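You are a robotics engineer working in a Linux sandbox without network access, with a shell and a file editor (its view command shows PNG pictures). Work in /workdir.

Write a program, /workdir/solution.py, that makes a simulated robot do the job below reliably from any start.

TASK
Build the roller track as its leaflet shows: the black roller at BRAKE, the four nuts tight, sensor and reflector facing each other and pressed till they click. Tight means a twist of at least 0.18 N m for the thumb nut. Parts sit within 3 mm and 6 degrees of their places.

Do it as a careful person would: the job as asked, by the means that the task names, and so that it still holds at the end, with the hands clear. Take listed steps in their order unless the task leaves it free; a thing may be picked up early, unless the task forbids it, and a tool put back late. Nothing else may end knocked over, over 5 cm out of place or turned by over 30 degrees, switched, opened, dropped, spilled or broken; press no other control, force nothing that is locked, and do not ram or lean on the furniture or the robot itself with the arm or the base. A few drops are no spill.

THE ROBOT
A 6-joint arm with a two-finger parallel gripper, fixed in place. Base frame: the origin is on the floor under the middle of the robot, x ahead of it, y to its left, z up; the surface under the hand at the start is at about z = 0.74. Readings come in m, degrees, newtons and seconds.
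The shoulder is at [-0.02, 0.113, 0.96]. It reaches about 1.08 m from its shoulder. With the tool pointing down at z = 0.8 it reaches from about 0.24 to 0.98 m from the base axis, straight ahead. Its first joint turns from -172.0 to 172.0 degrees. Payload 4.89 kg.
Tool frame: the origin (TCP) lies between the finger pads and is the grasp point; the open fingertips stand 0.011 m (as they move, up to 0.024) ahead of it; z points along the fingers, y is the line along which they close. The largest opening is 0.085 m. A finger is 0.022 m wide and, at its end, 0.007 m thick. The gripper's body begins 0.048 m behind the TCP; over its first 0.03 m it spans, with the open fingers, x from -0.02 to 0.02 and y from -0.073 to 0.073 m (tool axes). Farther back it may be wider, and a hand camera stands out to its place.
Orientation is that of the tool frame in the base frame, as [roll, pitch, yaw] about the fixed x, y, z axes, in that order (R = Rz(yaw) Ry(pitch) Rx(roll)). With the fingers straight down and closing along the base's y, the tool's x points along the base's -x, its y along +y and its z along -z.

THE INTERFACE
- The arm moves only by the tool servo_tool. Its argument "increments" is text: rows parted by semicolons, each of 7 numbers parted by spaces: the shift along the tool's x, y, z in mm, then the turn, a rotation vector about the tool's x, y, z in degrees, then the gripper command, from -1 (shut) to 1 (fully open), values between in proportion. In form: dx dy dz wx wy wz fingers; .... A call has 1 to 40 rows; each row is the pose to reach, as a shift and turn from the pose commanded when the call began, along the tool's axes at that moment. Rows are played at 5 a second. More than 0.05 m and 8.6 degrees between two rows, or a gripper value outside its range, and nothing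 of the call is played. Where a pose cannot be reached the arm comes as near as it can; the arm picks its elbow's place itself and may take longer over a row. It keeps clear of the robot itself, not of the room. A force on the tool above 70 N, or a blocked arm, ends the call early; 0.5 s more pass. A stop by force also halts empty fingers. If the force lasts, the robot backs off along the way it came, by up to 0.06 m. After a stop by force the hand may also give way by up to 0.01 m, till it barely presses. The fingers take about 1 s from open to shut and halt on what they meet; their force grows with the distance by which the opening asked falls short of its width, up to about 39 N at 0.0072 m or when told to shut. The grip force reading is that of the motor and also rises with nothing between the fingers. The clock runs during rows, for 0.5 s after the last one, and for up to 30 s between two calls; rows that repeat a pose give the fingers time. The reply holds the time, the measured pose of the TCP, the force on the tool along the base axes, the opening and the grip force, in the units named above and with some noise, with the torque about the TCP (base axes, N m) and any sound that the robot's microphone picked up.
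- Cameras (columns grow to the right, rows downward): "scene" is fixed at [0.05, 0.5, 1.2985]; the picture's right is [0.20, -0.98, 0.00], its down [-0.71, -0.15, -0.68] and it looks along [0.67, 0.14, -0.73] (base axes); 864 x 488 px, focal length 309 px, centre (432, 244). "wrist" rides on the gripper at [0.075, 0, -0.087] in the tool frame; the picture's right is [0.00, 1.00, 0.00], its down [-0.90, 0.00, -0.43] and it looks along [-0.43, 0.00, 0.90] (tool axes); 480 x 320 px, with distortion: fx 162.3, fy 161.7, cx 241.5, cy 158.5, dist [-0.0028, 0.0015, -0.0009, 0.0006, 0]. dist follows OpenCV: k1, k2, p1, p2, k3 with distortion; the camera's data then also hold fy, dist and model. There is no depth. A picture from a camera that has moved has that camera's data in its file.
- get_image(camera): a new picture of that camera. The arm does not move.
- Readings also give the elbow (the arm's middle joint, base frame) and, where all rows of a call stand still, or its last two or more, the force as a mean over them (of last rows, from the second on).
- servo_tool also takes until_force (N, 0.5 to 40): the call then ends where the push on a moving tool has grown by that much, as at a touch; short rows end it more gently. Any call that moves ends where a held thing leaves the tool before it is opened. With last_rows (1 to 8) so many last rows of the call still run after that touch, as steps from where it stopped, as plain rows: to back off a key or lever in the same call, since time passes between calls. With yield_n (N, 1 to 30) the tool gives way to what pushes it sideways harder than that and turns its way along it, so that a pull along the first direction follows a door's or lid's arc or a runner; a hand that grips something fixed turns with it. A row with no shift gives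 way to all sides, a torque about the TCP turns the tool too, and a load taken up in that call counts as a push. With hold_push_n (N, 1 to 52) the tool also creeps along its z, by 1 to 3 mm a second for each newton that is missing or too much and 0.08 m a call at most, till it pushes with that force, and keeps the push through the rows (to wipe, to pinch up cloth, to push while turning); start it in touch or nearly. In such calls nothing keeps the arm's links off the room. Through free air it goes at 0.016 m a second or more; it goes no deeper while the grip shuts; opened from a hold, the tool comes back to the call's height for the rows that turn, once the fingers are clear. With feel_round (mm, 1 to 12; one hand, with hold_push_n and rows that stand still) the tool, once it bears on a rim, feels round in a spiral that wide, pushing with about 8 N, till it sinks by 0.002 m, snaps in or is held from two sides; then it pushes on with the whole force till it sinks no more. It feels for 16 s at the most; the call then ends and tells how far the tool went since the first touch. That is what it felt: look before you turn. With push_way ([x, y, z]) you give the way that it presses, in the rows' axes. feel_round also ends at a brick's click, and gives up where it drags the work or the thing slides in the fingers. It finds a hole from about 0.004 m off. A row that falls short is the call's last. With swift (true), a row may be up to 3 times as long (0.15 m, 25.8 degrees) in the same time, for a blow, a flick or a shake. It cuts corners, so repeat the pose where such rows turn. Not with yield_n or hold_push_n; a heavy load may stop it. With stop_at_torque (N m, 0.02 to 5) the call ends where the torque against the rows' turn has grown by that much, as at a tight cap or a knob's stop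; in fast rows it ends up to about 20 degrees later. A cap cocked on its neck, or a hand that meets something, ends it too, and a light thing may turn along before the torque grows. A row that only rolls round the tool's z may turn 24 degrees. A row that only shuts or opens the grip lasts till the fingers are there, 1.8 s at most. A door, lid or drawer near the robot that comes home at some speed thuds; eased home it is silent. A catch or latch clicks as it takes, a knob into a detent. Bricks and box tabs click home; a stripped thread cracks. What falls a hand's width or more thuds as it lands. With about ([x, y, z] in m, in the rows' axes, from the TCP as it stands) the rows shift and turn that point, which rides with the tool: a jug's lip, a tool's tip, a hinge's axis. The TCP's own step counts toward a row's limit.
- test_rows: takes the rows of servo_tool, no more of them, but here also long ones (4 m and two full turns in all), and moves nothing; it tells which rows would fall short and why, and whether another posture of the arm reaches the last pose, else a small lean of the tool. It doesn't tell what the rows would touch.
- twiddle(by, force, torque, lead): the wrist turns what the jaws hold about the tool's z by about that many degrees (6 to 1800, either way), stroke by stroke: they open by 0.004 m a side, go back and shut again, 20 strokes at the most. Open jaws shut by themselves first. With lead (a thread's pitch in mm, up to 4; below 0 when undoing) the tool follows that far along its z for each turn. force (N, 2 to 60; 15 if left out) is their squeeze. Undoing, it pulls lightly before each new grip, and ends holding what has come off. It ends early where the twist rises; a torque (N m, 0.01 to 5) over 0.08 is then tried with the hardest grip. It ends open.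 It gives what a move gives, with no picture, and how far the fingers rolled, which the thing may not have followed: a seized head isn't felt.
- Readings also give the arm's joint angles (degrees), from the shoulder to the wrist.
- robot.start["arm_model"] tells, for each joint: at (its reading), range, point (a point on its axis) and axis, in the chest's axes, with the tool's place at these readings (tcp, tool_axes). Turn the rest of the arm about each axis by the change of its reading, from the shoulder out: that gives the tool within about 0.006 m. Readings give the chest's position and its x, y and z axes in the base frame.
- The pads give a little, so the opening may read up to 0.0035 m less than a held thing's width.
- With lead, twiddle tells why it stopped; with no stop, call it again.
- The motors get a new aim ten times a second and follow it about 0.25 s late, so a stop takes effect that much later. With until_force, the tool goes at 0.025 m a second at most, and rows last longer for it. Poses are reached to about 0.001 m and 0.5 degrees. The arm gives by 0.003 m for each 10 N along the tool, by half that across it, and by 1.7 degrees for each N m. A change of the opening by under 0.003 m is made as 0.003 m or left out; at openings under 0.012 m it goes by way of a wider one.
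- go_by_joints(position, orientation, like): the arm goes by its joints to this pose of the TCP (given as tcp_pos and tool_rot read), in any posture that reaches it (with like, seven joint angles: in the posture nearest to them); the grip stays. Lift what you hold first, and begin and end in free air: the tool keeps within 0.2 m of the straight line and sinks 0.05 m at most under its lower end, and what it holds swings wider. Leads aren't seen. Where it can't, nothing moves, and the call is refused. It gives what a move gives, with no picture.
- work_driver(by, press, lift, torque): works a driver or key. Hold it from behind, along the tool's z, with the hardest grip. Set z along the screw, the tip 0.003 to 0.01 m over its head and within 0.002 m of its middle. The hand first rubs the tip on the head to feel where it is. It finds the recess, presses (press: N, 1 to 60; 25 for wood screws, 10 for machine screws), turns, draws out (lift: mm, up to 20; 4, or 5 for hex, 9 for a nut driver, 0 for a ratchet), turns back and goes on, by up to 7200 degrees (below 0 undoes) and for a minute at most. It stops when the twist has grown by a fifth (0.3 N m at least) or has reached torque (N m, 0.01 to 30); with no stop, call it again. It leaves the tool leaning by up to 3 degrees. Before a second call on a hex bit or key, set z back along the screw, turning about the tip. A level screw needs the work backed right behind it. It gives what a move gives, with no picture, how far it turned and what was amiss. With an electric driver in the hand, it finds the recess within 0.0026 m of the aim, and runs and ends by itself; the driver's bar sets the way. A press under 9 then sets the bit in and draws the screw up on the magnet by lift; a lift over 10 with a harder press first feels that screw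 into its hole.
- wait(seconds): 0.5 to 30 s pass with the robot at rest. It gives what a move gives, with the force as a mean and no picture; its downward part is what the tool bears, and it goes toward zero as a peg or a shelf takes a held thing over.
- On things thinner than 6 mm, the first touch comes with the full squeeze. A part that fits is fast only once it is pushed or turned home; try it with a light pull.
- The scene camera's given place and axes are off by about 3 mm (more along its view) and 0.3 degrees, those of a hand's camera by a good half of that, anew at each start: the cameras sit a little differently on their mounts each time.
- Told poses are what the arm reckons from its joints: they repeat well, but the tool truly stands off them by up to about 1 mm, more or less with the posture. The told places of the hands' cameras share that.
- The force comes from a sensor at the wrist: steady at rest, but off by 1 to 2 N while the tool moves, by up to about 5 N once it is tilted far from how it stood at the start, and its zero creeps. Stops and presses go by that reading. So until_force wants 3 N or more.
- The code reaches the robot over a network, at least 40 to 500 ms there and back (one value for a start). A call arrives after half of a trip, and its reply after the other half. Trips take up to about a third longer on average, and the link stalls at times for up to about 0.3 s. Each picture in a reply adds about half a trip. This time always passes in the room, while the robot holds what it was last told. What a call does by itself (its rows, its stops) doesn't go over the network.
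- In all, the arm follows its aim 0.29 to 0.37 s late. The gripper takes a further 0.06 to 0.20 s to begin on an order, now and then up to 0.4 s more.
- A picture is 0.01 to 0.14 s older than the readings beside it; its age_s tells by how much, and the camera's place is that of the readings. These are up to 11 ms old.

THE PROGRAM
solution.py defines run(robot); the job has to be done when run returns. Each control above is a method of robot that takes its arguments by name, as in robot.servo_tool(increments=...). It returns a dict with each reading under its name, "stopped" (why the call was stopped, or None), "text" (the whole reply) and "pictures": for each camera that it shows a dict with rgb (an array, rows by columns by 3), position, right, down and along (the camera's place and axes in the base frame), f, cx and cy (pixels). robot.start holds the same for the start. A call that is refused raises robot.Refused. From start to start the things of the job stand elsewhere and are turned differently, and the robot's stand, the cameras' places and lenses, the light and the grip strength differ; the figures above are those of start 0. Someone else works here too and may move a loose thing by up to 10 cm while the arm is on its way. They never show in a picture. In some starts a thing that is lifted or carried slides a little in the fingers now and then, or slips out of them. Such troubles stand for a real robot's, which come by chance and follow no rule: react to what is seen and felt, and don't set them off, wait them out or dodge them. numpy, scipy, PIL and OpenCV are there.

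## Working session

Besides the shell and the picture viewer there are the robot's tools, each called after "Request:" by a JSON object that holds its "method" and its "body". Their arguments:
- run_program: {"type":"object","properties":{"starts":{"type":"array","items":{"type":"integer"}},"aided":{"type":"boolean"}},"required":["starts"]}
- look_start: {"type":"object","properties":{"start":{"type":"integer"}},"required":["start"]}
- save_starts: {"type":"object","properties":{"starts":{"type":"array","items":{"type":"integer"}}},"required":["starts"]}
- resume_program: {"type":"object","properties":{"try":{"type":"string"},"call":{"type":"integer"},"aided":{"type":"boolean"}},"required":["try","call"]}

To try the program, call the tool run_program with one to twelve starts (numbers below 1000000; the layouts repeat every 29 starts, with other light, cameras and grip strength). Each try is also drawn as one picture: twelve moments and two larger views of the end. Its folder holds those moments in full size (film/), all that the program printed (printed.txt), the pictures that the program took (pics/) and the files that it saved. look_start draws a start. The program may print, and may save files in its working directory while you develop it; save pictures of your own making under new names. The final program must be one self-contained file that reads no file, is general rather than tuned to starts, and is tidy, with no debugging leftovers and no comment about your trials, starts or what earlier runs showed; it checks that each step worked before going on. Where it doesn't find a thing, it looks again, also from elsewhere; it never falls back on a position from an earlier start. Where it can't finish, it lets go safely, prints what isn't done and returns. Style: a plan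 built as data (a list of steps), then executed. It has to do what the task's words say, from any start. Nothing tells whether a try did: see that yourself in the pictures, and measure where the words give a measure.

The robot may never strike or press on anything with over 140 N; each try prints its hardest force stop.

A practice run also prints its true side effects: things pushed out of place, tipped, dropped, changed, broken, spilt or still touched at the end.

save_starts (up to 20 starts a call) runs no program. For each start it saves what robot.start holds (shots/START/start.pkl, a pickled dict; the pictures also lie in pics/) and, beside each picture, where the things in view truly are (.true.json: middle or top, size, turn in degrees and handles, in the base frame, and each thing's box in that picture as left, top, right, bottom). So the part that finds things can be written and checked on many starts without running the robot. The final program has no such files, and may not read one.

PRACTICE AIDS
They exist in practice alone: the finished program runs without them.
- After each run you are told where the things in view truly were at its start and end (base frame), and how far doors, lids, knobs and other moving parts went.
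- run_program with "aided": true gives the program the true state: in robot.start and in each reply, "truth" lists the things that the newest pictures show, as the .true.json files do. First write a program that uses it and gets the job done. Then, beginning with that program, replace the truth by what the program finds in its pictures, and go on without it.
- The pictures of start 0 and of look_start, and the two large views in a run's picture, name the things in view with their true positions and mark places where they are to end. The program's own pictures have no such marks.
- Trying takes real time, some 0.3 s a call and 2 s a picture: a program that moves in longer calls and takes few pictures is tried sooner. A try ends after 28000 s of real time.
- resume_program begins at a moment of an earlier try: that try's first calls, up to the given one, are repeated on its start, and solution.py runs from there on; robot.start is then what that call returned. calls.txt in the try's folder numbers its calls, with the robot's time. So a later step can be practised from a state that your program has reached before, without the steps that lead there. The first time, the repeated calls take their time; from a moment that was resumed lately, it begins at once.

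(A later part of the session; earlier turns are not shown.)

View /workdir/dev/c.png

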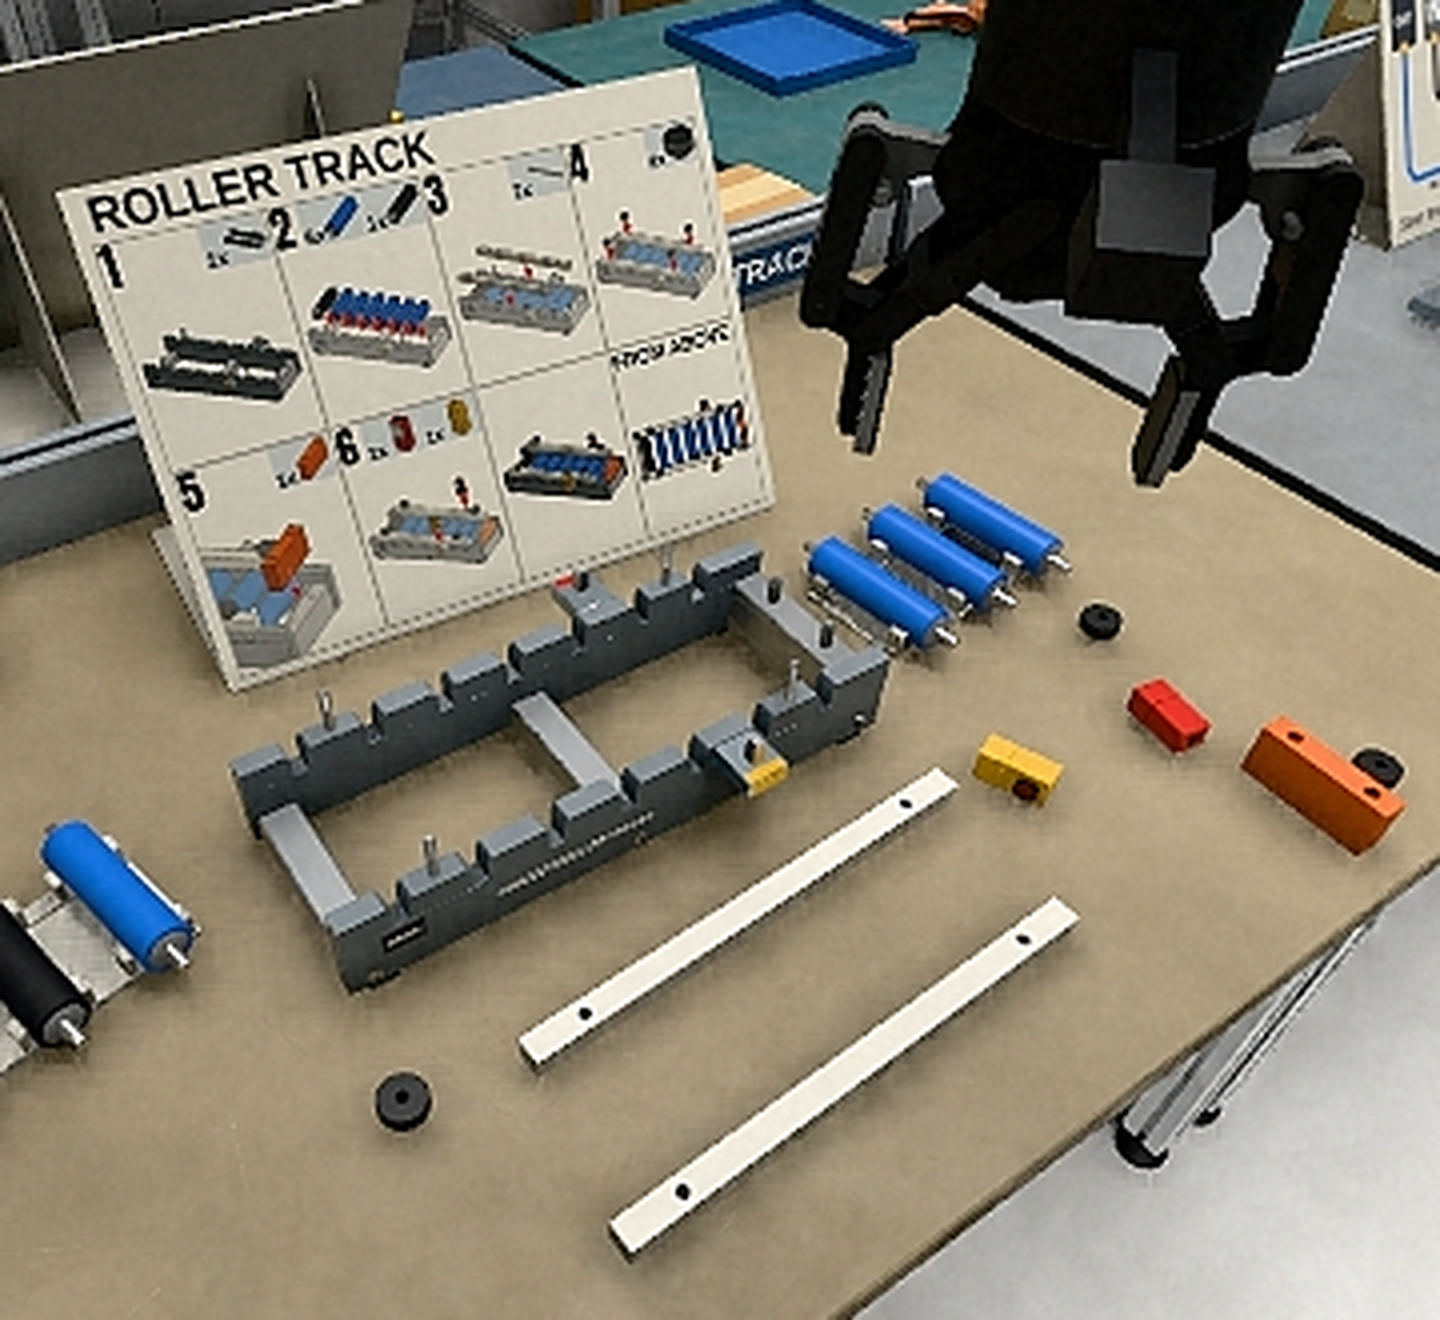

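```bash
cd /workdir; cat > dev/tab.py <<'E'
import json,numpy as np
for s in range(32):
    T={}
    for c in ('scene','wrist'):
        for t in json.load(open(f'shots/{s}/pics/000_{c}.true.json'))['things']:
            T[(t['name'],tuple(t['centre']))]=t
    T=list(T.values())
    fr=[t for t in T if t['name']=='track frame'][0]
    print('---',s,'frame',fr['centre'],fr['yaw'],fr['size'], 'r=%.2f'%np.hypot(*fr['centre'][:2]))
    a=np.radians(-45); R=np.array([[np.cos(a),np.sin(a)],[-np.sin(a),np.cos(a)]])
    out=[]
    for t in T:
        if t is fr: continue
        p=R@(np.array(t['centre'][:2])-fr['centre'][:2])
        out.append(f"{t['name'][:7]}({p[0]*1000:.0f},{p[1]*1000:.0f},{t['centre'][2]*1000:.0f};{t['yaw']:.0f},{t['tilt']})")
    if s<12 or s>28: print(' '.join(out))
    else: print(' '.join(o for o in out if o[:3] in('lig','end','ref')), len(out))
E
python3 dev/tab.py; python3 - <<'E'
import json,glob
S=set()
for f in glob.glob('/workdir/shots/*/pics/*.true.json'):
    for t in json.load(open(f))['things']: S.add((t['name'],tuple(t['size']),tuple(sorted(t.keys()))))
for s in sorted(S): print(s)
E
```

```text
--- 0 frame [0.537, 0.594, 0.784] -45.0 [0.36, 0.2, 0.088] r=0.80
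black b(-319,36,761;-32,90) blue ro(-436,9,761;-32,90) blue ro(-378,23,761;-32,90) blue ro(-260,49,761;-32,90) blue ro(251,11,761;-40,90) blue ro(311,17,761;-40,90) blue ro(371,22,761;-40,90) guide r(11,-240,748;-43,0) guide r(25,-139,748;-42,0) end sto(349,-255,758;-47,0) thumb n(-220,-286,747;-147,0) thumb n(397,-264,747;108,0) thumb n(-187,-134,747;-115,0) thumb n(365,-85,747;18,0) light s(215,-148,751;-131,90)
--- 1 frame [0.576, 0.683, 0.784] -47.0 [0.36, 0.2, 0.088] r=0.89
black b(-361,-74,761;-7,90) blue ro(-455,-148,761;-7,90) blue ro(-408,-111,761;-7,90) blue ro(-314,-37,761;-7,90) blue ro(270,65,761;-42,90) blue ro(330,68,761;-42,90) blue ro(390,71,761;-42,90) guide r(-4,-245,748;-44,0) guide r(21,-179,748;128,0) end sto(194,-268,758;-66,0) thumb n(-225,-194,747;-65,0) thumb n(284,-188,747;-66,0) thumb n(-209,-261,747;127,0) thumb n(370,-95,747;84,0) light s(286,-120,751;25,90)
--- 2 frame [0.659, 0.539, 0.784] 135.0 [0.36, 0.2, 0.088] r=0.85
black b(-317,-21,761;-38,90) blue ro(-437,-35,761;-38,90) blue ro(-377,-28,761;-38,90) blue ro(-258,-13,761;-38,90) blue ro(273,-20,761;-35,90) blue ro(332,-10,761;-35,90) blue ro(391,1,761;-35,90) guide r(-1,-246,748;-43,0) guide r(-42,-153,748;-47,0) end sto(263,-143,758;103,0) thumb n(-257,-292,747;-89,0) thumb n(313,-259,747;27,0) thumb n(-248,-213,747;-11,0) thumb n(464,-88,747;7,0) light s(178,-184,751;-104,90)
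--- 3 frame [0.604, 0.46, 0.784] 129.0 [0.36, 0.2, 0.088] r=0.76
black b(-345,35,761;-40,90) blue ro(-465,24,761;-40,90) blue ro(-406,30,761;-40,90) blue ro(-286,41,761;-40,90) blue ro(243,34,761;-49,90) blue ro(303,30,761;-49,90) blue ro(363,25,761;-49,90) guide r(6,-188,748;-44,0) guide r(-7,-153,748;-46,0) end sto(499,40,758;76,0) thumb n(-301,-197,747;144,0) thumb n(375,-216,747;135,0) thumb n(-255,-141,747;142,0) thumb n(304,-198,747;-152,0) light s(223,-168,751;91,90)
--- 4 frame [0.704, 0.518, 0.784] -48.0 [0.36, 0.2, 0.088] r=0.87
black b(-311,24,761;-32,90) blue ro(-428,-2,761;-32,90) blue ro(-369,11,761;-32,90) blue ro(-252,37,761;-32,90) blue ro(255,66,761;-48,90) blue ro(315,63,761;-48,90) blue ro(374,60,761;-48,90) guide r(-45,-228,748;-43,0) guide r(-115,-170,748;-45,0) end sto(416,-269,758;37,0) thumb n(-248,-240,747;-66,0) thumb n(388,-169,747;-107,0) thumb n(-327,-98,747;172,0) thumb n(296,-209,747;3,0) light s(206,-151,751;-175,90)
--- 5 frame [0.569, 0.521, 0.784] -44.0 [0.36, 0.2, 0.088] r=0.77
black b(-377,-70,761;-53,90) blue ro(-496,-53,761;-53,90) blue ro(-436,-62,761;-53,90) blue ro(-317,-78,761;-53,90) blue ro(264,110,761;-67,90) blue ro(319,87,761;-67,90) blue ro(374,64,761;-67,90) guide r(52,-223,748;135,0) guide r(-22,-153,748;-43,0) end sto(348,-198,758;-52,0) thumb n(-234,-189,747;18,0) thumb n(489,-82,747;29,0) thumb n(-251,-37,747;130,0) thumb n(303,-44,747;-97,0) light s(197,-170,751;43,90)
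--- 6 frame [0.558, 0.537, 0.784] -39.0 [0.36, 0.2, 0.088] r=0.77
black b(-345,71,761;-61,90) blue ro(-460,105,761;-61,90) blue ro(-403,88,761;-61,90) blue ro(-287,54,761;-61,90) blue ro(279,32,761;-67,90) blue ro(334,9,761;-67,90) blue ro(390,-14,761;-67,90) guide r(71,-250,748;-40,0) guide r(-40,-157,748;-43,0) end sto(395,-191,758;134,0) thumb n(-228,-211,747;121,0) thumb n(510,-39,747;135,0) thumb n(-145,-211,747;173,0) thumb n(336,-179,747;11,0) light s(238,-100,751;72,90)
--- 7 frame [0.536, 0.656, 0.784] -49.0 [0.36, 0.2, 0.088] r=0.85
black b(-350,-139,761;-67,90) blue ro(-461,-95,761;-67,90) blue ro(-406,-117,761;-67,90) blue ro(-294,-163,761;-67,90) blue ro(265,-18,761;-43,90) blue ro(325,-16,761;-43,90) blue ro(386,-14,761;-43,90) guide r(-59,-247,748;137,0) guide r(15,-170,748;-44,0) end sto(435,-151,758;-79,0) thumb n(-307,-294,747;-148,0) thumb n(274,-177,747;-131,0) thumb n(-202,-150,747;-118,0) thumb n(373,-235,747;24,0) light s(218,-190,751;113,90)
--- 8 frame [0.676, 0.582, 0.784] -44.0 [0.36, 0.2, 0.088] r=0.89
black b(-319,-47,761;-37,90) blue ro(-437,-65,761;-37,90) blue ro(-378,-57,761;-37,90) blue ro(-259,-38,761;-37,90) blue ro(261,88,761;-31,90) blue ro(319,103,761;-31,90) blue ro(378,117,761;-31,90) guide r(103,-231,748;-56,0) guide r(-56,-295,748;-45,0) end sto(365,-242,758;47,0) thumb n(-123,-242,747;5,0) thumb n(463,-218,747;-151,0) thumb n(-130,-137,747;-35,0) thumb n(406,-116,747;-56,0) light s(243,-119,751;-50,90)
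--- 9 frame [0.548, 0.56, 0.784] -46.0 [0.36, 0.2, 0.088] r=0.78
black b(-325,-52,761;-62,90) blue ro(-440,-17,761;-62,90) blue ro(-382,-34,761;-62,90) blue ro(-267,-68,761;-62,90) blue ro(279,-6,761;-44,90) blue ro(339,-5,761;-44,90) blue ro(399,-4,761;-44,90) guide r(68,-266,748;134,0) guide r(134,-185,748;134,0) end sto(279,-233,758;34,0) thumb n(-182,-249,747;-110,0) thumb n(389,-199,747;-111,0) thumb n(-99,-144,747;61,0) thumb n(454,-124,747;171,0) light s(233,-129,751;55,90)
--- 10 frame [0.674, 0.529, 0.784] -46.0 [0.36, 0.2, 0.088] r=0.86
black b(-336,37,761;-44,90) blue ro(-455,35,761;-44,90) blue ro(-396,37,761;-44,90) blue ro(-276,38,761;-44,90) blue ro(251,56,761;-38,90) blue ro(311,64,761;-38,90) blue ro(371,71,761;-38,90) guide r(-53,-211,748;-52,0) guide r(40,-133,748;-46,0) end sto(279,-207,758;-38,0) thumb n(-259,-235,747;84,0) thumb n(385,-215,747;-94,0) thumb n(-286,-121,747;-170,0) thumb n(391,-146,747;-30,0) light s(317,-63,751;131,90)
--- 11 frame [0.592, 0.493, 0.784] -41.0 [0.36, 0.2, 0.088] r=0.77
black b(-346,21,761;-51,90) blue ro(-465,33,761;-51,90) blue ro(-405,26,761;-51,90) blue ro(-286,14,761;-51,90) blue ro(288,13,761;-33,90) blue ro(348,25,761;-33,90) blue ro(407,37,761;-33,90) guide r(2,-234,748;-43,0) guide r(-23,-152,748;-51,0) end sto(241,-197,758;-48,0) thumb n(-232,-202,747;-85,0) thumb n(369,-252,747;16,0) thumb n(-272,-149,747;-162,0) thumb n(479,-104,747;-107,0) light s(219,-115,751;-164,90)
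--- 12 frame [0.56, 0.605, 0.784] -38.0 [0.36, 0.2, 0.088] r=0.82
end sto(332,-233,758;-54,0) light s(240,-140,751;-25,90) 15
--- 13 frame [0.52, 0.555, 0.784] -49.0 [0.36, 0.2, 0.088] r=0.76
end sto(303,-214,758;41,0) light s(233,-129,751;-143,90) 15
--- 14 frame [0.609, 0.51, 0.784] -50.0 [0.36, 0.2, 0.088] r=0.79
end sto(421,-112,758;34,0) light s(271,-216,751;-73,90) 15
--- 15 frame [0.491, 0.62, 0.784] -41.0 [0.36, 0.2, 0.088] r=0.79
end sto(276,-240,758;-87,0) light s(187,-195,751;-168,90) 15
--- 16 frame [0.561, 0.604, 0.784] 137.0 [0.36, 0.2, 0.088] r=0.82
end sto(479,-228,758;166,0) light s(240,-170,751;-71,90) 15
--- 17 frame [0.641, 0.538, 0.784] -44.0 [0.36, 0.2, 0.088] r=0.84
end sto(486,-104,758;170,0) light s(253,-192,751;-152,90) 15
--- 18 frame [0.468, 0.603, 0.784] -42.0 [0.36, 0.2, 0.088] r=0.76
end sto(476,-158,758;143,0) light s(245,-152,751;-67,90) 15
--- 19 frame [0.528, 0.593, 0.784] -40.0 [0.36, 0.2, 0.088] r=0.79
end sto(462,8,758;126,0) light s(228,-194,751;112,90) 15
--- 20 frame [0.676, 0.571, 0.784] -43.0 [0.36, 0.2, 0.088] r=0.88
end sto(243,-248,758;-171,0) light s(215,-181,751;-31,90) 15
--- 21 frame [0.637, 0.544, 0.784] -45.0 [0.36, 0.2, 0.088] r=0.84
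end sto(313,-185,758;115,0) light s(229,-98,751;-112,90) 15
--- 22 frame [0.655, 0.481, 0.784] -47.0 [0.36, 0.2, 0.088] r=0.81
end sto(280,-181,758;-67,0) light s(183,-152,751;49,90) 15
--- 23 frame [0.441, 0.528, 0.784] -46.0 [0.36, 0.2, 0.088] r=0.69
end sto(380,-76,758;-78,0) light s(224,5,751;63,90) 15
--- 24 frame [0.588, 0.516, 0.784] -46.0 [0.36, 0.2, 0.088] r=0.78
end sto(444,-8,758;148,0) light s(187,-156,751;93,90) 15
--- 25 frame [0.629, 0.53, 0.784] -46.0 [0.36, 0.2, 0.088] r=0.82
end sto(386,-231,758;88,0) light s(221,-158,751;167,90) 15
--- 26 frame [0.652, 0.528, 0.784] -45.0 [0.36, 0.2, 0.088] r=0.84
end sto(472,-27,758;-106,0) light s(163,-165,751;-117,90) 15
--- 27 frame [0.582, 0.665, 0.784] -48.0 [0.36, 0.2, 0.088] r=0.88
end sto(163,-249,758;-99,0) light s(244,-71,751;50,90) reflect(353,-120,750;161,90) 15
--- 28 frame [0.669, 0.536, 0.784] -52.0 [0.36, 0.2, 0.088] r=0.86
end sto(227,-211,758;-167,0) light s(262,-79,751;-109,90) reflect(317,-194,750;-36,90) 14
--- 29 frame [0.537, 0.594, 0.784] -45.0 [0.36, 0.2, 0.088] r=0.80
black b(-319,36,761;-32,90) blue ro(-436,9,761;-32,90) blue ro(-378,23,761;-32,90) blue ro(-260,49,761;-32,90) blue ro(251,11,761;-40,90) blue ro(311,17,761;-40,90) blue ro(371,22,761;-40,90) guide r(11,-240,748;-43,0) guide r(25,-139,748;-42,0) end sto(349,-255,758;-47,0) thumb n(-220,-286,747;-147,0) thumb n(397,-264,747;108,0) thumb n(-187,-134,747;-115,0) thumb n(365,-85,747;18,0) light s(215,-148,751;-131,90)
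--- 30 frame [0.576, 0.683, 0.784] -47.0 [0.36, 0.2, 0.088] r=0.89
black b(-361,-74,761;-7,90) blue ro(-455,-148,761;-7,90) blue ro(-408,-111,761;-7,90) blue ro(-314,-37,761;-7,90) blue ro(270,65,761;-42,90) blue ro(330,68,761;-42,90) blue ro(390,71,761;-42,90) guide r(-4,-245,748;-44,0) guide r(21,-179,748;128,0) end sto(194,-268,758;-66,0) thumb n(-225,-194,747;-65,0) thumb n(284,-188,747;-66,0) thumb n(-209,-261,747;127,0) thumb n(370,-95,747;84,0) light s(286,-120,751;25,90)
--- 31 frame [0.659, 0.539, 0.784] 135.0 [0.36, 0.2, 0.088] r=0.85
black b(-317,-21,761;-38,90) blue ro(-437,-35,761;-38,90) blue ro(-377,-28,761;-38,90) blue ro(-258,-13,761;-38,90) blue ro(273,-20,761;-35,90) blue ro(332,-10,761;-35,90) blue ro(391,1,761;-35,90) guide r(-1,-246,748;-43,0) guide r(-42,-153,748;-47,0) end sto(263,-143,758;103,0) thumb n(-257,-292,747;-89,0) thumb n(313,-259,747;27,0) thumb n(-248,-213,747;-11,0) thumb n(464,-88,747;7,0) light s(178,-184,751;-104,90)
('black brake roller', (0.03, 0.03, 0.132), ('box', 'centre', 'foot_top_z', 'name', 'size', 'tilt', 'yaw'))
('black brake roller', (0.03, 0.03, 0.132), ('centre', 'foot_top_z', 'name', 'size', 'tilt', 'yaw'))
('blue roller', (0.03, 0.03, 0.132), ('box', 'centre', 'foot_top_z', 'name', 'size', 'tilt', 'yaw'))
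('blue roller', (0.03, 0.03, 0.132), ('centre', 'foot_top_z', 'name', 'size', 'tilt', 'yaw'))
('end stop', (0.018, 0.08, 0.036), ('box', 'centre', 'foot_top_z', 'name', 'size', 'tilt', 'yaw'))
('end stop', (0.018, 0.08, 0.036), ('centre', 'foot_top_z', 'name', 'size', 'tilt', 'yaw'))
('guide rail', (0.3, 0.016, 0.016), ('box', 'centre', 'foot_top_z', 'name', 'size', 'tilt', 'yaw'))
('guide rail', (0.3, 0.016, 0.016), ('centre', 'foot_top_z', 'name', 'size', 'tilt', 'yaw'))
('light sensor', (0.022, 0.022, 0.044), ('box', 'centre', 'foot_top_z', 'name', 'size', 'tilt', 'yaw'))
('light sensor', (0.022, 0.022, 0.044), ('centre', 'foot_top_z', 'name', 'size', 'tilt', 'yaw'))
('reflector', (0.022, 0.02, 0.044), ('box', 'centre', 'foot_top_z', 'name', 'size', 'tilt', 'yaw'))
('reflector', (0.022, 0.02, 0.044), ('centre', 'foot_top_z', 'name', 'size', 'tilt', 'yaw'))
('thumb nut', (0.026, 0.026, 0.015), ('box', 'centre', 'foot_top_z', 'name', 'size', 'tilt', 'yaw'))
('thumb nut', (0.026, 0.026, 0.015), ('centre', 'foot_top_z', 'name', 'size', 'tilt', 'yaw'))
('track frame', (0.36, 0.2, 0.088), ('box', 'centre', 'foot_top_z', 'name', 'size', 'tilt', 'yaw'))
```

```bash
cd /workdir; cat > dev/base.py <<'E'
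import numpy as np, cv2, pickle, time
from scipy.spatial.transform import Rotation as Rot

def rot_of(rpy): return Rot.from_euler('xyz', rpy, degrees=True).as_matrix()
def Rz(a): return Rot.from_euler('z', a, degrees=True).as_matrix()
def Ry(a): return Rot.from_euler('y', a, degrees=True).as_matrix()
def Rx(a): return Rot.from_euler('x', a, degrees=True).as_matrix()
def down(az):
    """fingers down, tool x (camera side) toward azimuth az"""
    return Rz(az) @ np.diag([1., -1., -1.])
def unit(az): return np.array([np.cos(np.radians(az)), np.sin(np.radians(az)), 0.])

class Arm:
    def __init__(s, robot):
        s.r = robot; s.g = 1.0; s.take(robot.start); s.n=0
    def take(s, d):
        s.d = d; s.p = np.array(d['tcp_pos']); s.R = rot_of(d['tool_rot']); return d
    def rows(s, poses, step=0.045, ang=8.0):
        out=[]; p0,R0=s.p,s.R; pa,Ra=p0,R0
        for pb,Rb,g in poses:
            w=Rot.from_matrix(Ra.T@Rb).as_rotvec()
            n=max(1,int(np.ceil(max(np.linalg.norm(pb-pa)/step,np.degrees(np.linalg.norm(w))/ang))))
            for k in range(1,n+1):
                p=pa+(pb-pa)*k/n; R=Ra@Rot.from_rotvec(w*k/n).as_matrix()
                out.append([*(R0.T@(p-p0)*1000),*np.degrees(Rot.from_matrix(R0.T@R).as_rotvec()),g])
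            pa,Ra=pb,Rb
        return out
    def fmt(s, rows): return '; '.join(' '.join(f'{v:.3f}' for v in r) for r in rows)
    def move(s, p, R=None, g=None, step=0.045, ang=8.0, hold=1, **kw):
        R = s.R if R is None else R
        if g is not None: s.g=g
        rows=s.rows([(np.array(p,float),R,s.g)]*(1+hold),step,ang)
        assert len(rows)<=40,len(rows)
        d=s.take(s.r.servo_tool(increments=s.fmt(rows),**kw))
        return d
    def snap(s,name,cam='wrist'):
        d=s.r.get_image(camera=cam)
        pickle.dump({k:v for k,v in d.items()},open(f'{name}.pkl','wb'))
        return d
E
cat > dev/e1.py <<'E'
def run(robot):
    a=Arm(robot)
    T=robot.start['truth']
    print(type(T), T if not isinstance(T,list) else len(T))
    fr=[t for t in T if t['name']=='track frame'][0]
    print(fr)
    c=np.array(fr['centre']); yaw=fr['yaw']
    ex,ey=unit(yaw),unit(yaw+90); ez=np.array([0,0,1.])
    def go(p,R,name):
        d=a.move(p,R); print(name,d['text']); print(list(d.keys()), list(d['pictures'].keys()))
        d=a.snap(name); print(d['text'],list(d.keys()))
    # leaflet
    R=down(yaw-90)
    go(c-0.12*ey+0.22*ez,R,'a0')
    R2=R@Ry(-25)
    go(c-0.06*ex+0.05*ey+0.17*ez,R2,'a1')
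    go(c+0.08*ex+0.05*ey+0.17*ez,R2,'a2')
    go(c+0.0*ex-0.0*ey+0.15*ez,R,'a3')
    go(c+0.12*ex-0.0*ey+0.09*ez,R,'a4')
    go(c-0.12*ex-0.0*ey+0.09*ez,R,'a5')
    go(c-0.12*ex-0.09*ey+0.07*ez,R,'a6')
    go(c+0.12*ex-0.09*ey+0.07*ez,R,'a7')
    go(c+0.25*ex-0.15*ey+0.03*ez,R,'a8')
    go(c+0.33*ex-0.17*ey+0.03*ez,R,'a9')
    go(c+0.30*ex+0.02*ey+0.04*ez,R,'b0')
E
cat dev/base.py dev/e1.py > solution.py
```

```text
(no output)
```

Request:
{"method": "run_program", "body": {"starts": [0], "aided": true}}

```text
start 0: the program ran to its end; ended at 22 s after 22 calls; force stops 0; side effects: none; picture: runs/004_start0/film.png
truly, at the start (base frame, m): track frame middle [0.537, 0.594, 0.784], turned -45.0 degrees; black brake roller middle [0.337, 0.845, 0.761], turned -32.0 degrees; blue roller middle [0.235, 0.909, 0.761], turned -32.0 degrees; blue roller middle [0.286, 0.877, 0.761], turned -32.0 degrees; blue roller middle [0.388, 0.813, 0.761], turned -32.0 degrees; blue roller middle [0.722, 0.424, 0.761], turned -40.0 degrees; blue roller middle [0.769, 0.386, 0.761], turned -40.0 degrees; blue roller middle [0.815, 0.347, 0.761], turned -40.0 degrees; guide rail middle [0.375, 0.417, 0.748], turned -43.0 degrees; guide rail middle [0.456, 0.478, 0.748], turned -42.0 degrees; end stop middle [0.603, 0.167, 0.758], turned -47.0 degrees; thumb nut middle [0.179, 0.547, 0.747], turned -147.0 degrees; thumb nut middle [0.631, 0.126, 0.747], turned 108.0 degrees; thumb nut middle [0.31, 0.631, 0.747], turned -115.0 degrees; thumb nut middle [0.735, 0.276, 0.747], turned 18.0 degrees; light sensor middle [0.584, 0.337, 0.751], turned -131.0 degrees
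truly, at the end (base frame, m): track frame middle [0.537, 0.594, 0.784], turned -45.0 degrees; black brake roller middle [0.337, 0.845, 0.761], turned -32.0 degrees; blue roller middle [0.235, 0.909, 0.761], turned -32.0 degrees; blue roller middle [0.286, 0.877, 0.761], turned -32.0 degrees; blue roller middle [0.388, 0.813, 0.761], turned -32.0 degrees; blue roller middle [0.722, 0.424, 0.761], turned -40.0 degrees; blue roller middle [0.769, 0.386, 0.761], turned -40.0 degrees; blue roller middle [0.815, 0.347, 0.761], turned -40.0 degrees; guide rail middle [0.375, 0.417, 0.748], turned -43.0 degrees; guide rail middle [0.456, 0.478, 0.748], turned -42.0 degrees; end stop middle [0.603, 0.167, 0.758], turned -47.0 degrees; thumb nut middle [0.179, 0.547, 0.747], turned -147.0 degrees; thumb nut middle [0.631, 0.126, 0.747], turned 108.0 degrees; thumb nut middle [0.31, 0.631, 0.747], turned -115.0 degrees; thumb nut middle [0.735, 0.276, 0.747], turned 18.0 degrees; light sensor middle [0.584, 0.337, 0.751], turned -131.0 degrees
]
chest axes: [[1.0, -0.0001, 0.0], [0.0001, 1.0, 0.0], [0.0, 0.0, 1.0]]
['stopped', 'text', 'clock', 'tcp_pos', 'tool_rot', 'force', 'ft_torque', 'grip_width', 'grasp_force', 'joint angles', 'elbow', "joints allow a turn about the tool's z of", 'chest position', 'chest axes', 'truth', 'pictures'] []
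taken ['stopped', 'text', 'taken', 'truth', 'pictures']
a8 clock: 17.9
tcp_pos: [0.6084, 0.311, 0.8136]
tool_rot: [179.7, 0.2, -134.9]
force: [0.5, 0.7, -0.3]
ft_torque: [-0.09, 0.06, -0.01]
grip_width: 0.0851
grasp_force: 0.0
joint angles: [17.2, 32.1, 0.0, 100.3, 132.5, 89.7, -27.9]
elbow: [0.2743, 0.073, 1.3201]
joints allow a turn about the tool's z of: [200.0, -140.0]
chest position: [-0.0002, 0.0002, 0.96]
chest axes: [[1.0, -0.0001, 0.0], [0.0001, 1.0, 0.0], [0.0, 0.0, 1.0]]
['stopped', 'text', 'clock', 'tcp_pos', 'tool_rot', 'force', 'ft_torque', 'grip_width', 'grasp_force', 'joint angles', 'elbow', "joints allow a turn about the tool's z of", 'chest position', 'chest axes', 'truth', 'pictures'] []
taken ['stopped', 'text', 'taken', 'truth', 'pictures']
a9 clock: 19.5
tcp_pos: [0.6493, 0.2401, 0.8138]
tool_rot: [-179.7, -0.1, -135.4]
force: [0.3, 0.6, -0.3]
ft_torque: [-0.07, 0.04, -0.01]
grip_width: 0.0851
grasp_force: 0.1
joint angles: [10.1, 32.8, 0.0, 99.1, 131.9, 90.3, -34.5]
elbow: [0.2851, 0.047, 1.317]
joints allow a turn about the tool's z of: [210.0, -140.0]
chest position: [-0.0002, 0.0002, 0.96]
chest axes: [[1.0, -0.0001, 0.0], [0.0001, 1.0, 0.0], [0.0, 0.0, 1.0]]
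['stopped', 'text', 'clock', 'tcp_pos', 'tool_rot', 'force', 'ft_torque', 'grip_width', 'grasp_force', 'joint angles', 'elbow', "joints allow a turn about the tool's z of", 'chest position', 'chest axes', 'truth', 'pictures'] []
taken ['stopped', 'text', 'taken', 'truth', 'pictures']
b0 clock: 21.7
tcp_pos: [0.7624, 0.397, 0.8241]
tool_rot: [179.9, -0.1, -134.9]
force: [0.9, 0.1, -1.0]
ft_torque: [-0.02, 0.11, 0.01]
grip_width: 0.0851
grasp_force: 0.1
joint angles: [19.9, 52.2, 0.0, 60.9, 113.0, 89.9, -25.2]
elbow: [0.3731, 0.1207, 1.2201]
joints allow a turn about the tool's z of: [200.0, -150.0]
chest position: [-0.0002, 0.0002, 0.96]
chest axes: [[1.0, 0.0, 0.0], [0.0, 1.0, 0.0], [0.0, 0.0, 1.0]]
['stopped', 'text', 'clock', 'tcp_pos', 'tool_rot', 'force', 'ft_torque', 'grip_width', 'grasp_force', 'joint angles', 'elbow', "joints allow a turn about the tool's z of", 'chest position', 'chest axes', 'truth', 'pictures'] []
taken ['stopped', 'text', 'taken', 'truth', 'pictures']
```

```bash
cd /workdir; ls runs/004_start0 runs/004_start0/*/; head -30 runs/004_start0/printed.txt | cut -c1-300; cat runs/004_start0/calls.txt | head -8 | cut -c1-200; grep -h "tcp_pos:\|tool_rot:" runs/004_start0/printed.txt | paste - -
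```

```text
runs/004_start0:
a0.pkl
a1.pkl
a2.pkl
a3.pkl
a4.pkl
a5.pkl
a6.pkl
a7.pkl
a8.pkl
a9.pkl
b0.pkl
calls.txt
film
film.png
pics
printed.txt
solution.py

runs/004_start0/film/:
00_0s.png
01_0s.png
02_6s.png
03_6s.png
04_6s.png
05_12s.png
06_12s.png
07_18s.png
08_18s.png
09_18s.png
10_22s.png
11_22s.png

runs/004_start0/pics/:
000_scene.json
000_scene.png
000_wrist.json
000_wrist.png
002_wrist.json
002_wrist.png
004_wrist.json
004_wrist.png
007_wrist.json
007_wrist.png
009_wrist.json
009_wrist.png
011_wrist.json
011_wrist.png
014_wrist.json
014_wrist.png
016_wrist.json
016_wrist.png
018_wrist.json
018_wrist.png
021_wrist.json
021_wrist.png
023_wrist.json
023_wrist.png
025_wrist.json
025_wrist.png
<class 'list'> 16
{'name': 'track frame', 'centre': [0.537, 0.594, 0.784], 'size': [0.36, 0.2, 0.088], 'yaw': -45.0, 'tilt': 0, 'foot_top_z': [0.74, 0.828]}
a0 clock: 2.1
tcp_pos: [0.4524, 0.5094, 1.0036]
tool_rot: [-179.9, -0.1, -135.0]
force: [0.3, 0.7, -0.2]
ft_torque: [-0.09, 0.03, -0.01]
grip_width: 0.0851
grasp_force: 0.1
joint angles: [40.4, 21.1, 0.0, 85.3, 106.3, 90.1, -4.6]
elbow: [0.172, 0.1052, 1.3558]
joints allow a turn about the tool's z of: [180.0, -170.0]
chest position: [-0.0002, 0.0002, 0.96]
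chest axes: [[1.0, 0.0, 0.0], [0.0, 1.0, 0.0], [0.0, 0.0, 1.0]]
['stopped', 'text', 'clock', 'tcp_pos', 'tool_rot', 'force', 'ft_torque', 'grip_width', 'grasp_force', 'joint angles', 'elbow', "joints allow a turn about the tool's z of", 'chest position', 'chest axes', 'truth', 'pictures'] []
taken ['stopped', 'text', 'taken', 'truth', 'pictures']
a1 clock: 4.1
tcp_pos: [0.5297, 0.6716, 0.9547]
tool_rot: [179.9, 25.0, -135.2]
force: [1.0, 1.3, -0.4]
ft_torque: [-0.15, 0.11, -0.02]
grip_width: 0.0851
grasp_force: 0.0
joint angles: [45.7, 37.7, 0.0, 77.1, 139.8, 90.3, 0.8]
elbow: [0.2358, 0.1912, 1.296]
joints allow a turn about the tool's z of: [170.0, -170.0]
chest position: [-0.0002, 0.0002, 0.96]
chest axes: [[1.0, 0.0, 0.0], [0.0, 1.0, 0.0], [0.0, 0.0, 1.0]]
['stopped', 'text', 'clock', 'tcp_pos', 'tool_rot', 'force', 'ft_torque', 'grip_width', 'grasp_force', 'joint angles', 'elbow', "joints allow a turn about the tool's z of", 'chest position', 'chest axes', 'truth', 'pictures'] []
taken ['stopped', 'text', 'taken', 'truth', 'pictures']
1 2.1 s servo_tool
2 2.2 s get_image
3 4.1 s servo_tool
4 4.2 s get_image
5 6.0 s servo_tool
6 6.1 s get_image
7 7.9 s servo_tool
8 8.0 s get_image
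tcp_pos: [0.4524, 0.5094, 1.0036]	tool_rot: [-179.9, -0.1, -135.0]
tcp_pos: [0.5297, 0.6716, 0.9547]	tool_rot: [179.9, 25.0, -135.2]
tcp_pos: [0.6295, 0.5723, 0.9538]	tool_rot: [179.8, 25.0, -135.2]
tcp_pos: [0.5367, 0.5943, 0.9335]	tool_rot: [-179.7, 0.0, -134.8]
tcp_pos: [0.6216, 0.509, 0.8737]	tool_rot: [-180.0, -0.1, -134.8]
tcp_pos: [0.4523, 0.6795, 0.875]	tool_rot: [179.8, 0.2, -135.3]
tcp_pos: [0.3888, 0.6155, 0.8538]	tool_rot: [-179.9, -0.1, -134.9]
tcp_pos: [0.5584, 0.4454, 0.8544]	tool_rot: [-179.9, -0.1, -134.9]
tcp_pos: [0.6084, 0.311, 0.8136]	tool_rot: [179.7, 0.2, -134.9]
tcp_pos: [0.6493, 0.2401, 0.8138]	tool_rot: [-179.7, -0.1, -135.4]
tcp_pos: [0.7624, 0.397, 0.8241]	tool_rot: [179.9, -0.1, -134.9]
```

```bash
cd /workdir; cat > dev/show.py <<'E'
import sys,pickle,numpy as np,cv2
from PIL import Image
# usage: show.py scale cols files...
sc=float(sys.argv[1]); cols=int(sys.argv[2]); ims=[]
for f in sys.argv[3:]:
    crop=None
    if '@' in f: f,crop=f.split('@'); crop=[int(v) for v in crop.split(',')]
    if f.endswith('.pkl'):
        d=pickle.load(open(f,'rb')); d=d.get('pictures',{'x':d}); im=list(d.values())[0]['rgb']
    else: im=np.array(Image.open(f).convert('RGB'))
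    if crop: im=im[crop[1]:crop[3],crop[0]:crop[2]]
    im=cv2.resize(im,None,fx=sc,fy=sc,interpolation=cv2.INTER_CUBIC if sc>1 else cv2.INTER_AREA)
    cv2.putText(im,f.split('/')[-1][:-4],(3,14),0,.5,(255,0,0),1)
    ims.append(im)
H=max(i.shape[0] for i in ims);W=max(i.shape[1] for i in ims)
ims=[np.pad(i,((0,H-i.shape[0]),(0,W-i.shape[1]),(0,0))) for i in ims]
while len(ims)%cols: ims.append(ims[0]*0)
Image.fromarray(np.vstack([np.hstack(ims[i:i+cols]) for i in range(0,len(ims),cols)])).save('/workdir/dev/c.png')
E
cd runs/004_start0; python3 ../../dev/show.py 2 2 a0.pkl a1.pkl a2.pkl a3.pkl; cp ../../dev/c.png ../../dev/c1.png;  python3 ../../dev/show.py 2 2 a4.pkl a5.pkl a7.pkl a8.pkl a9.pkl b0.pkl
```

```text
(no output)
```

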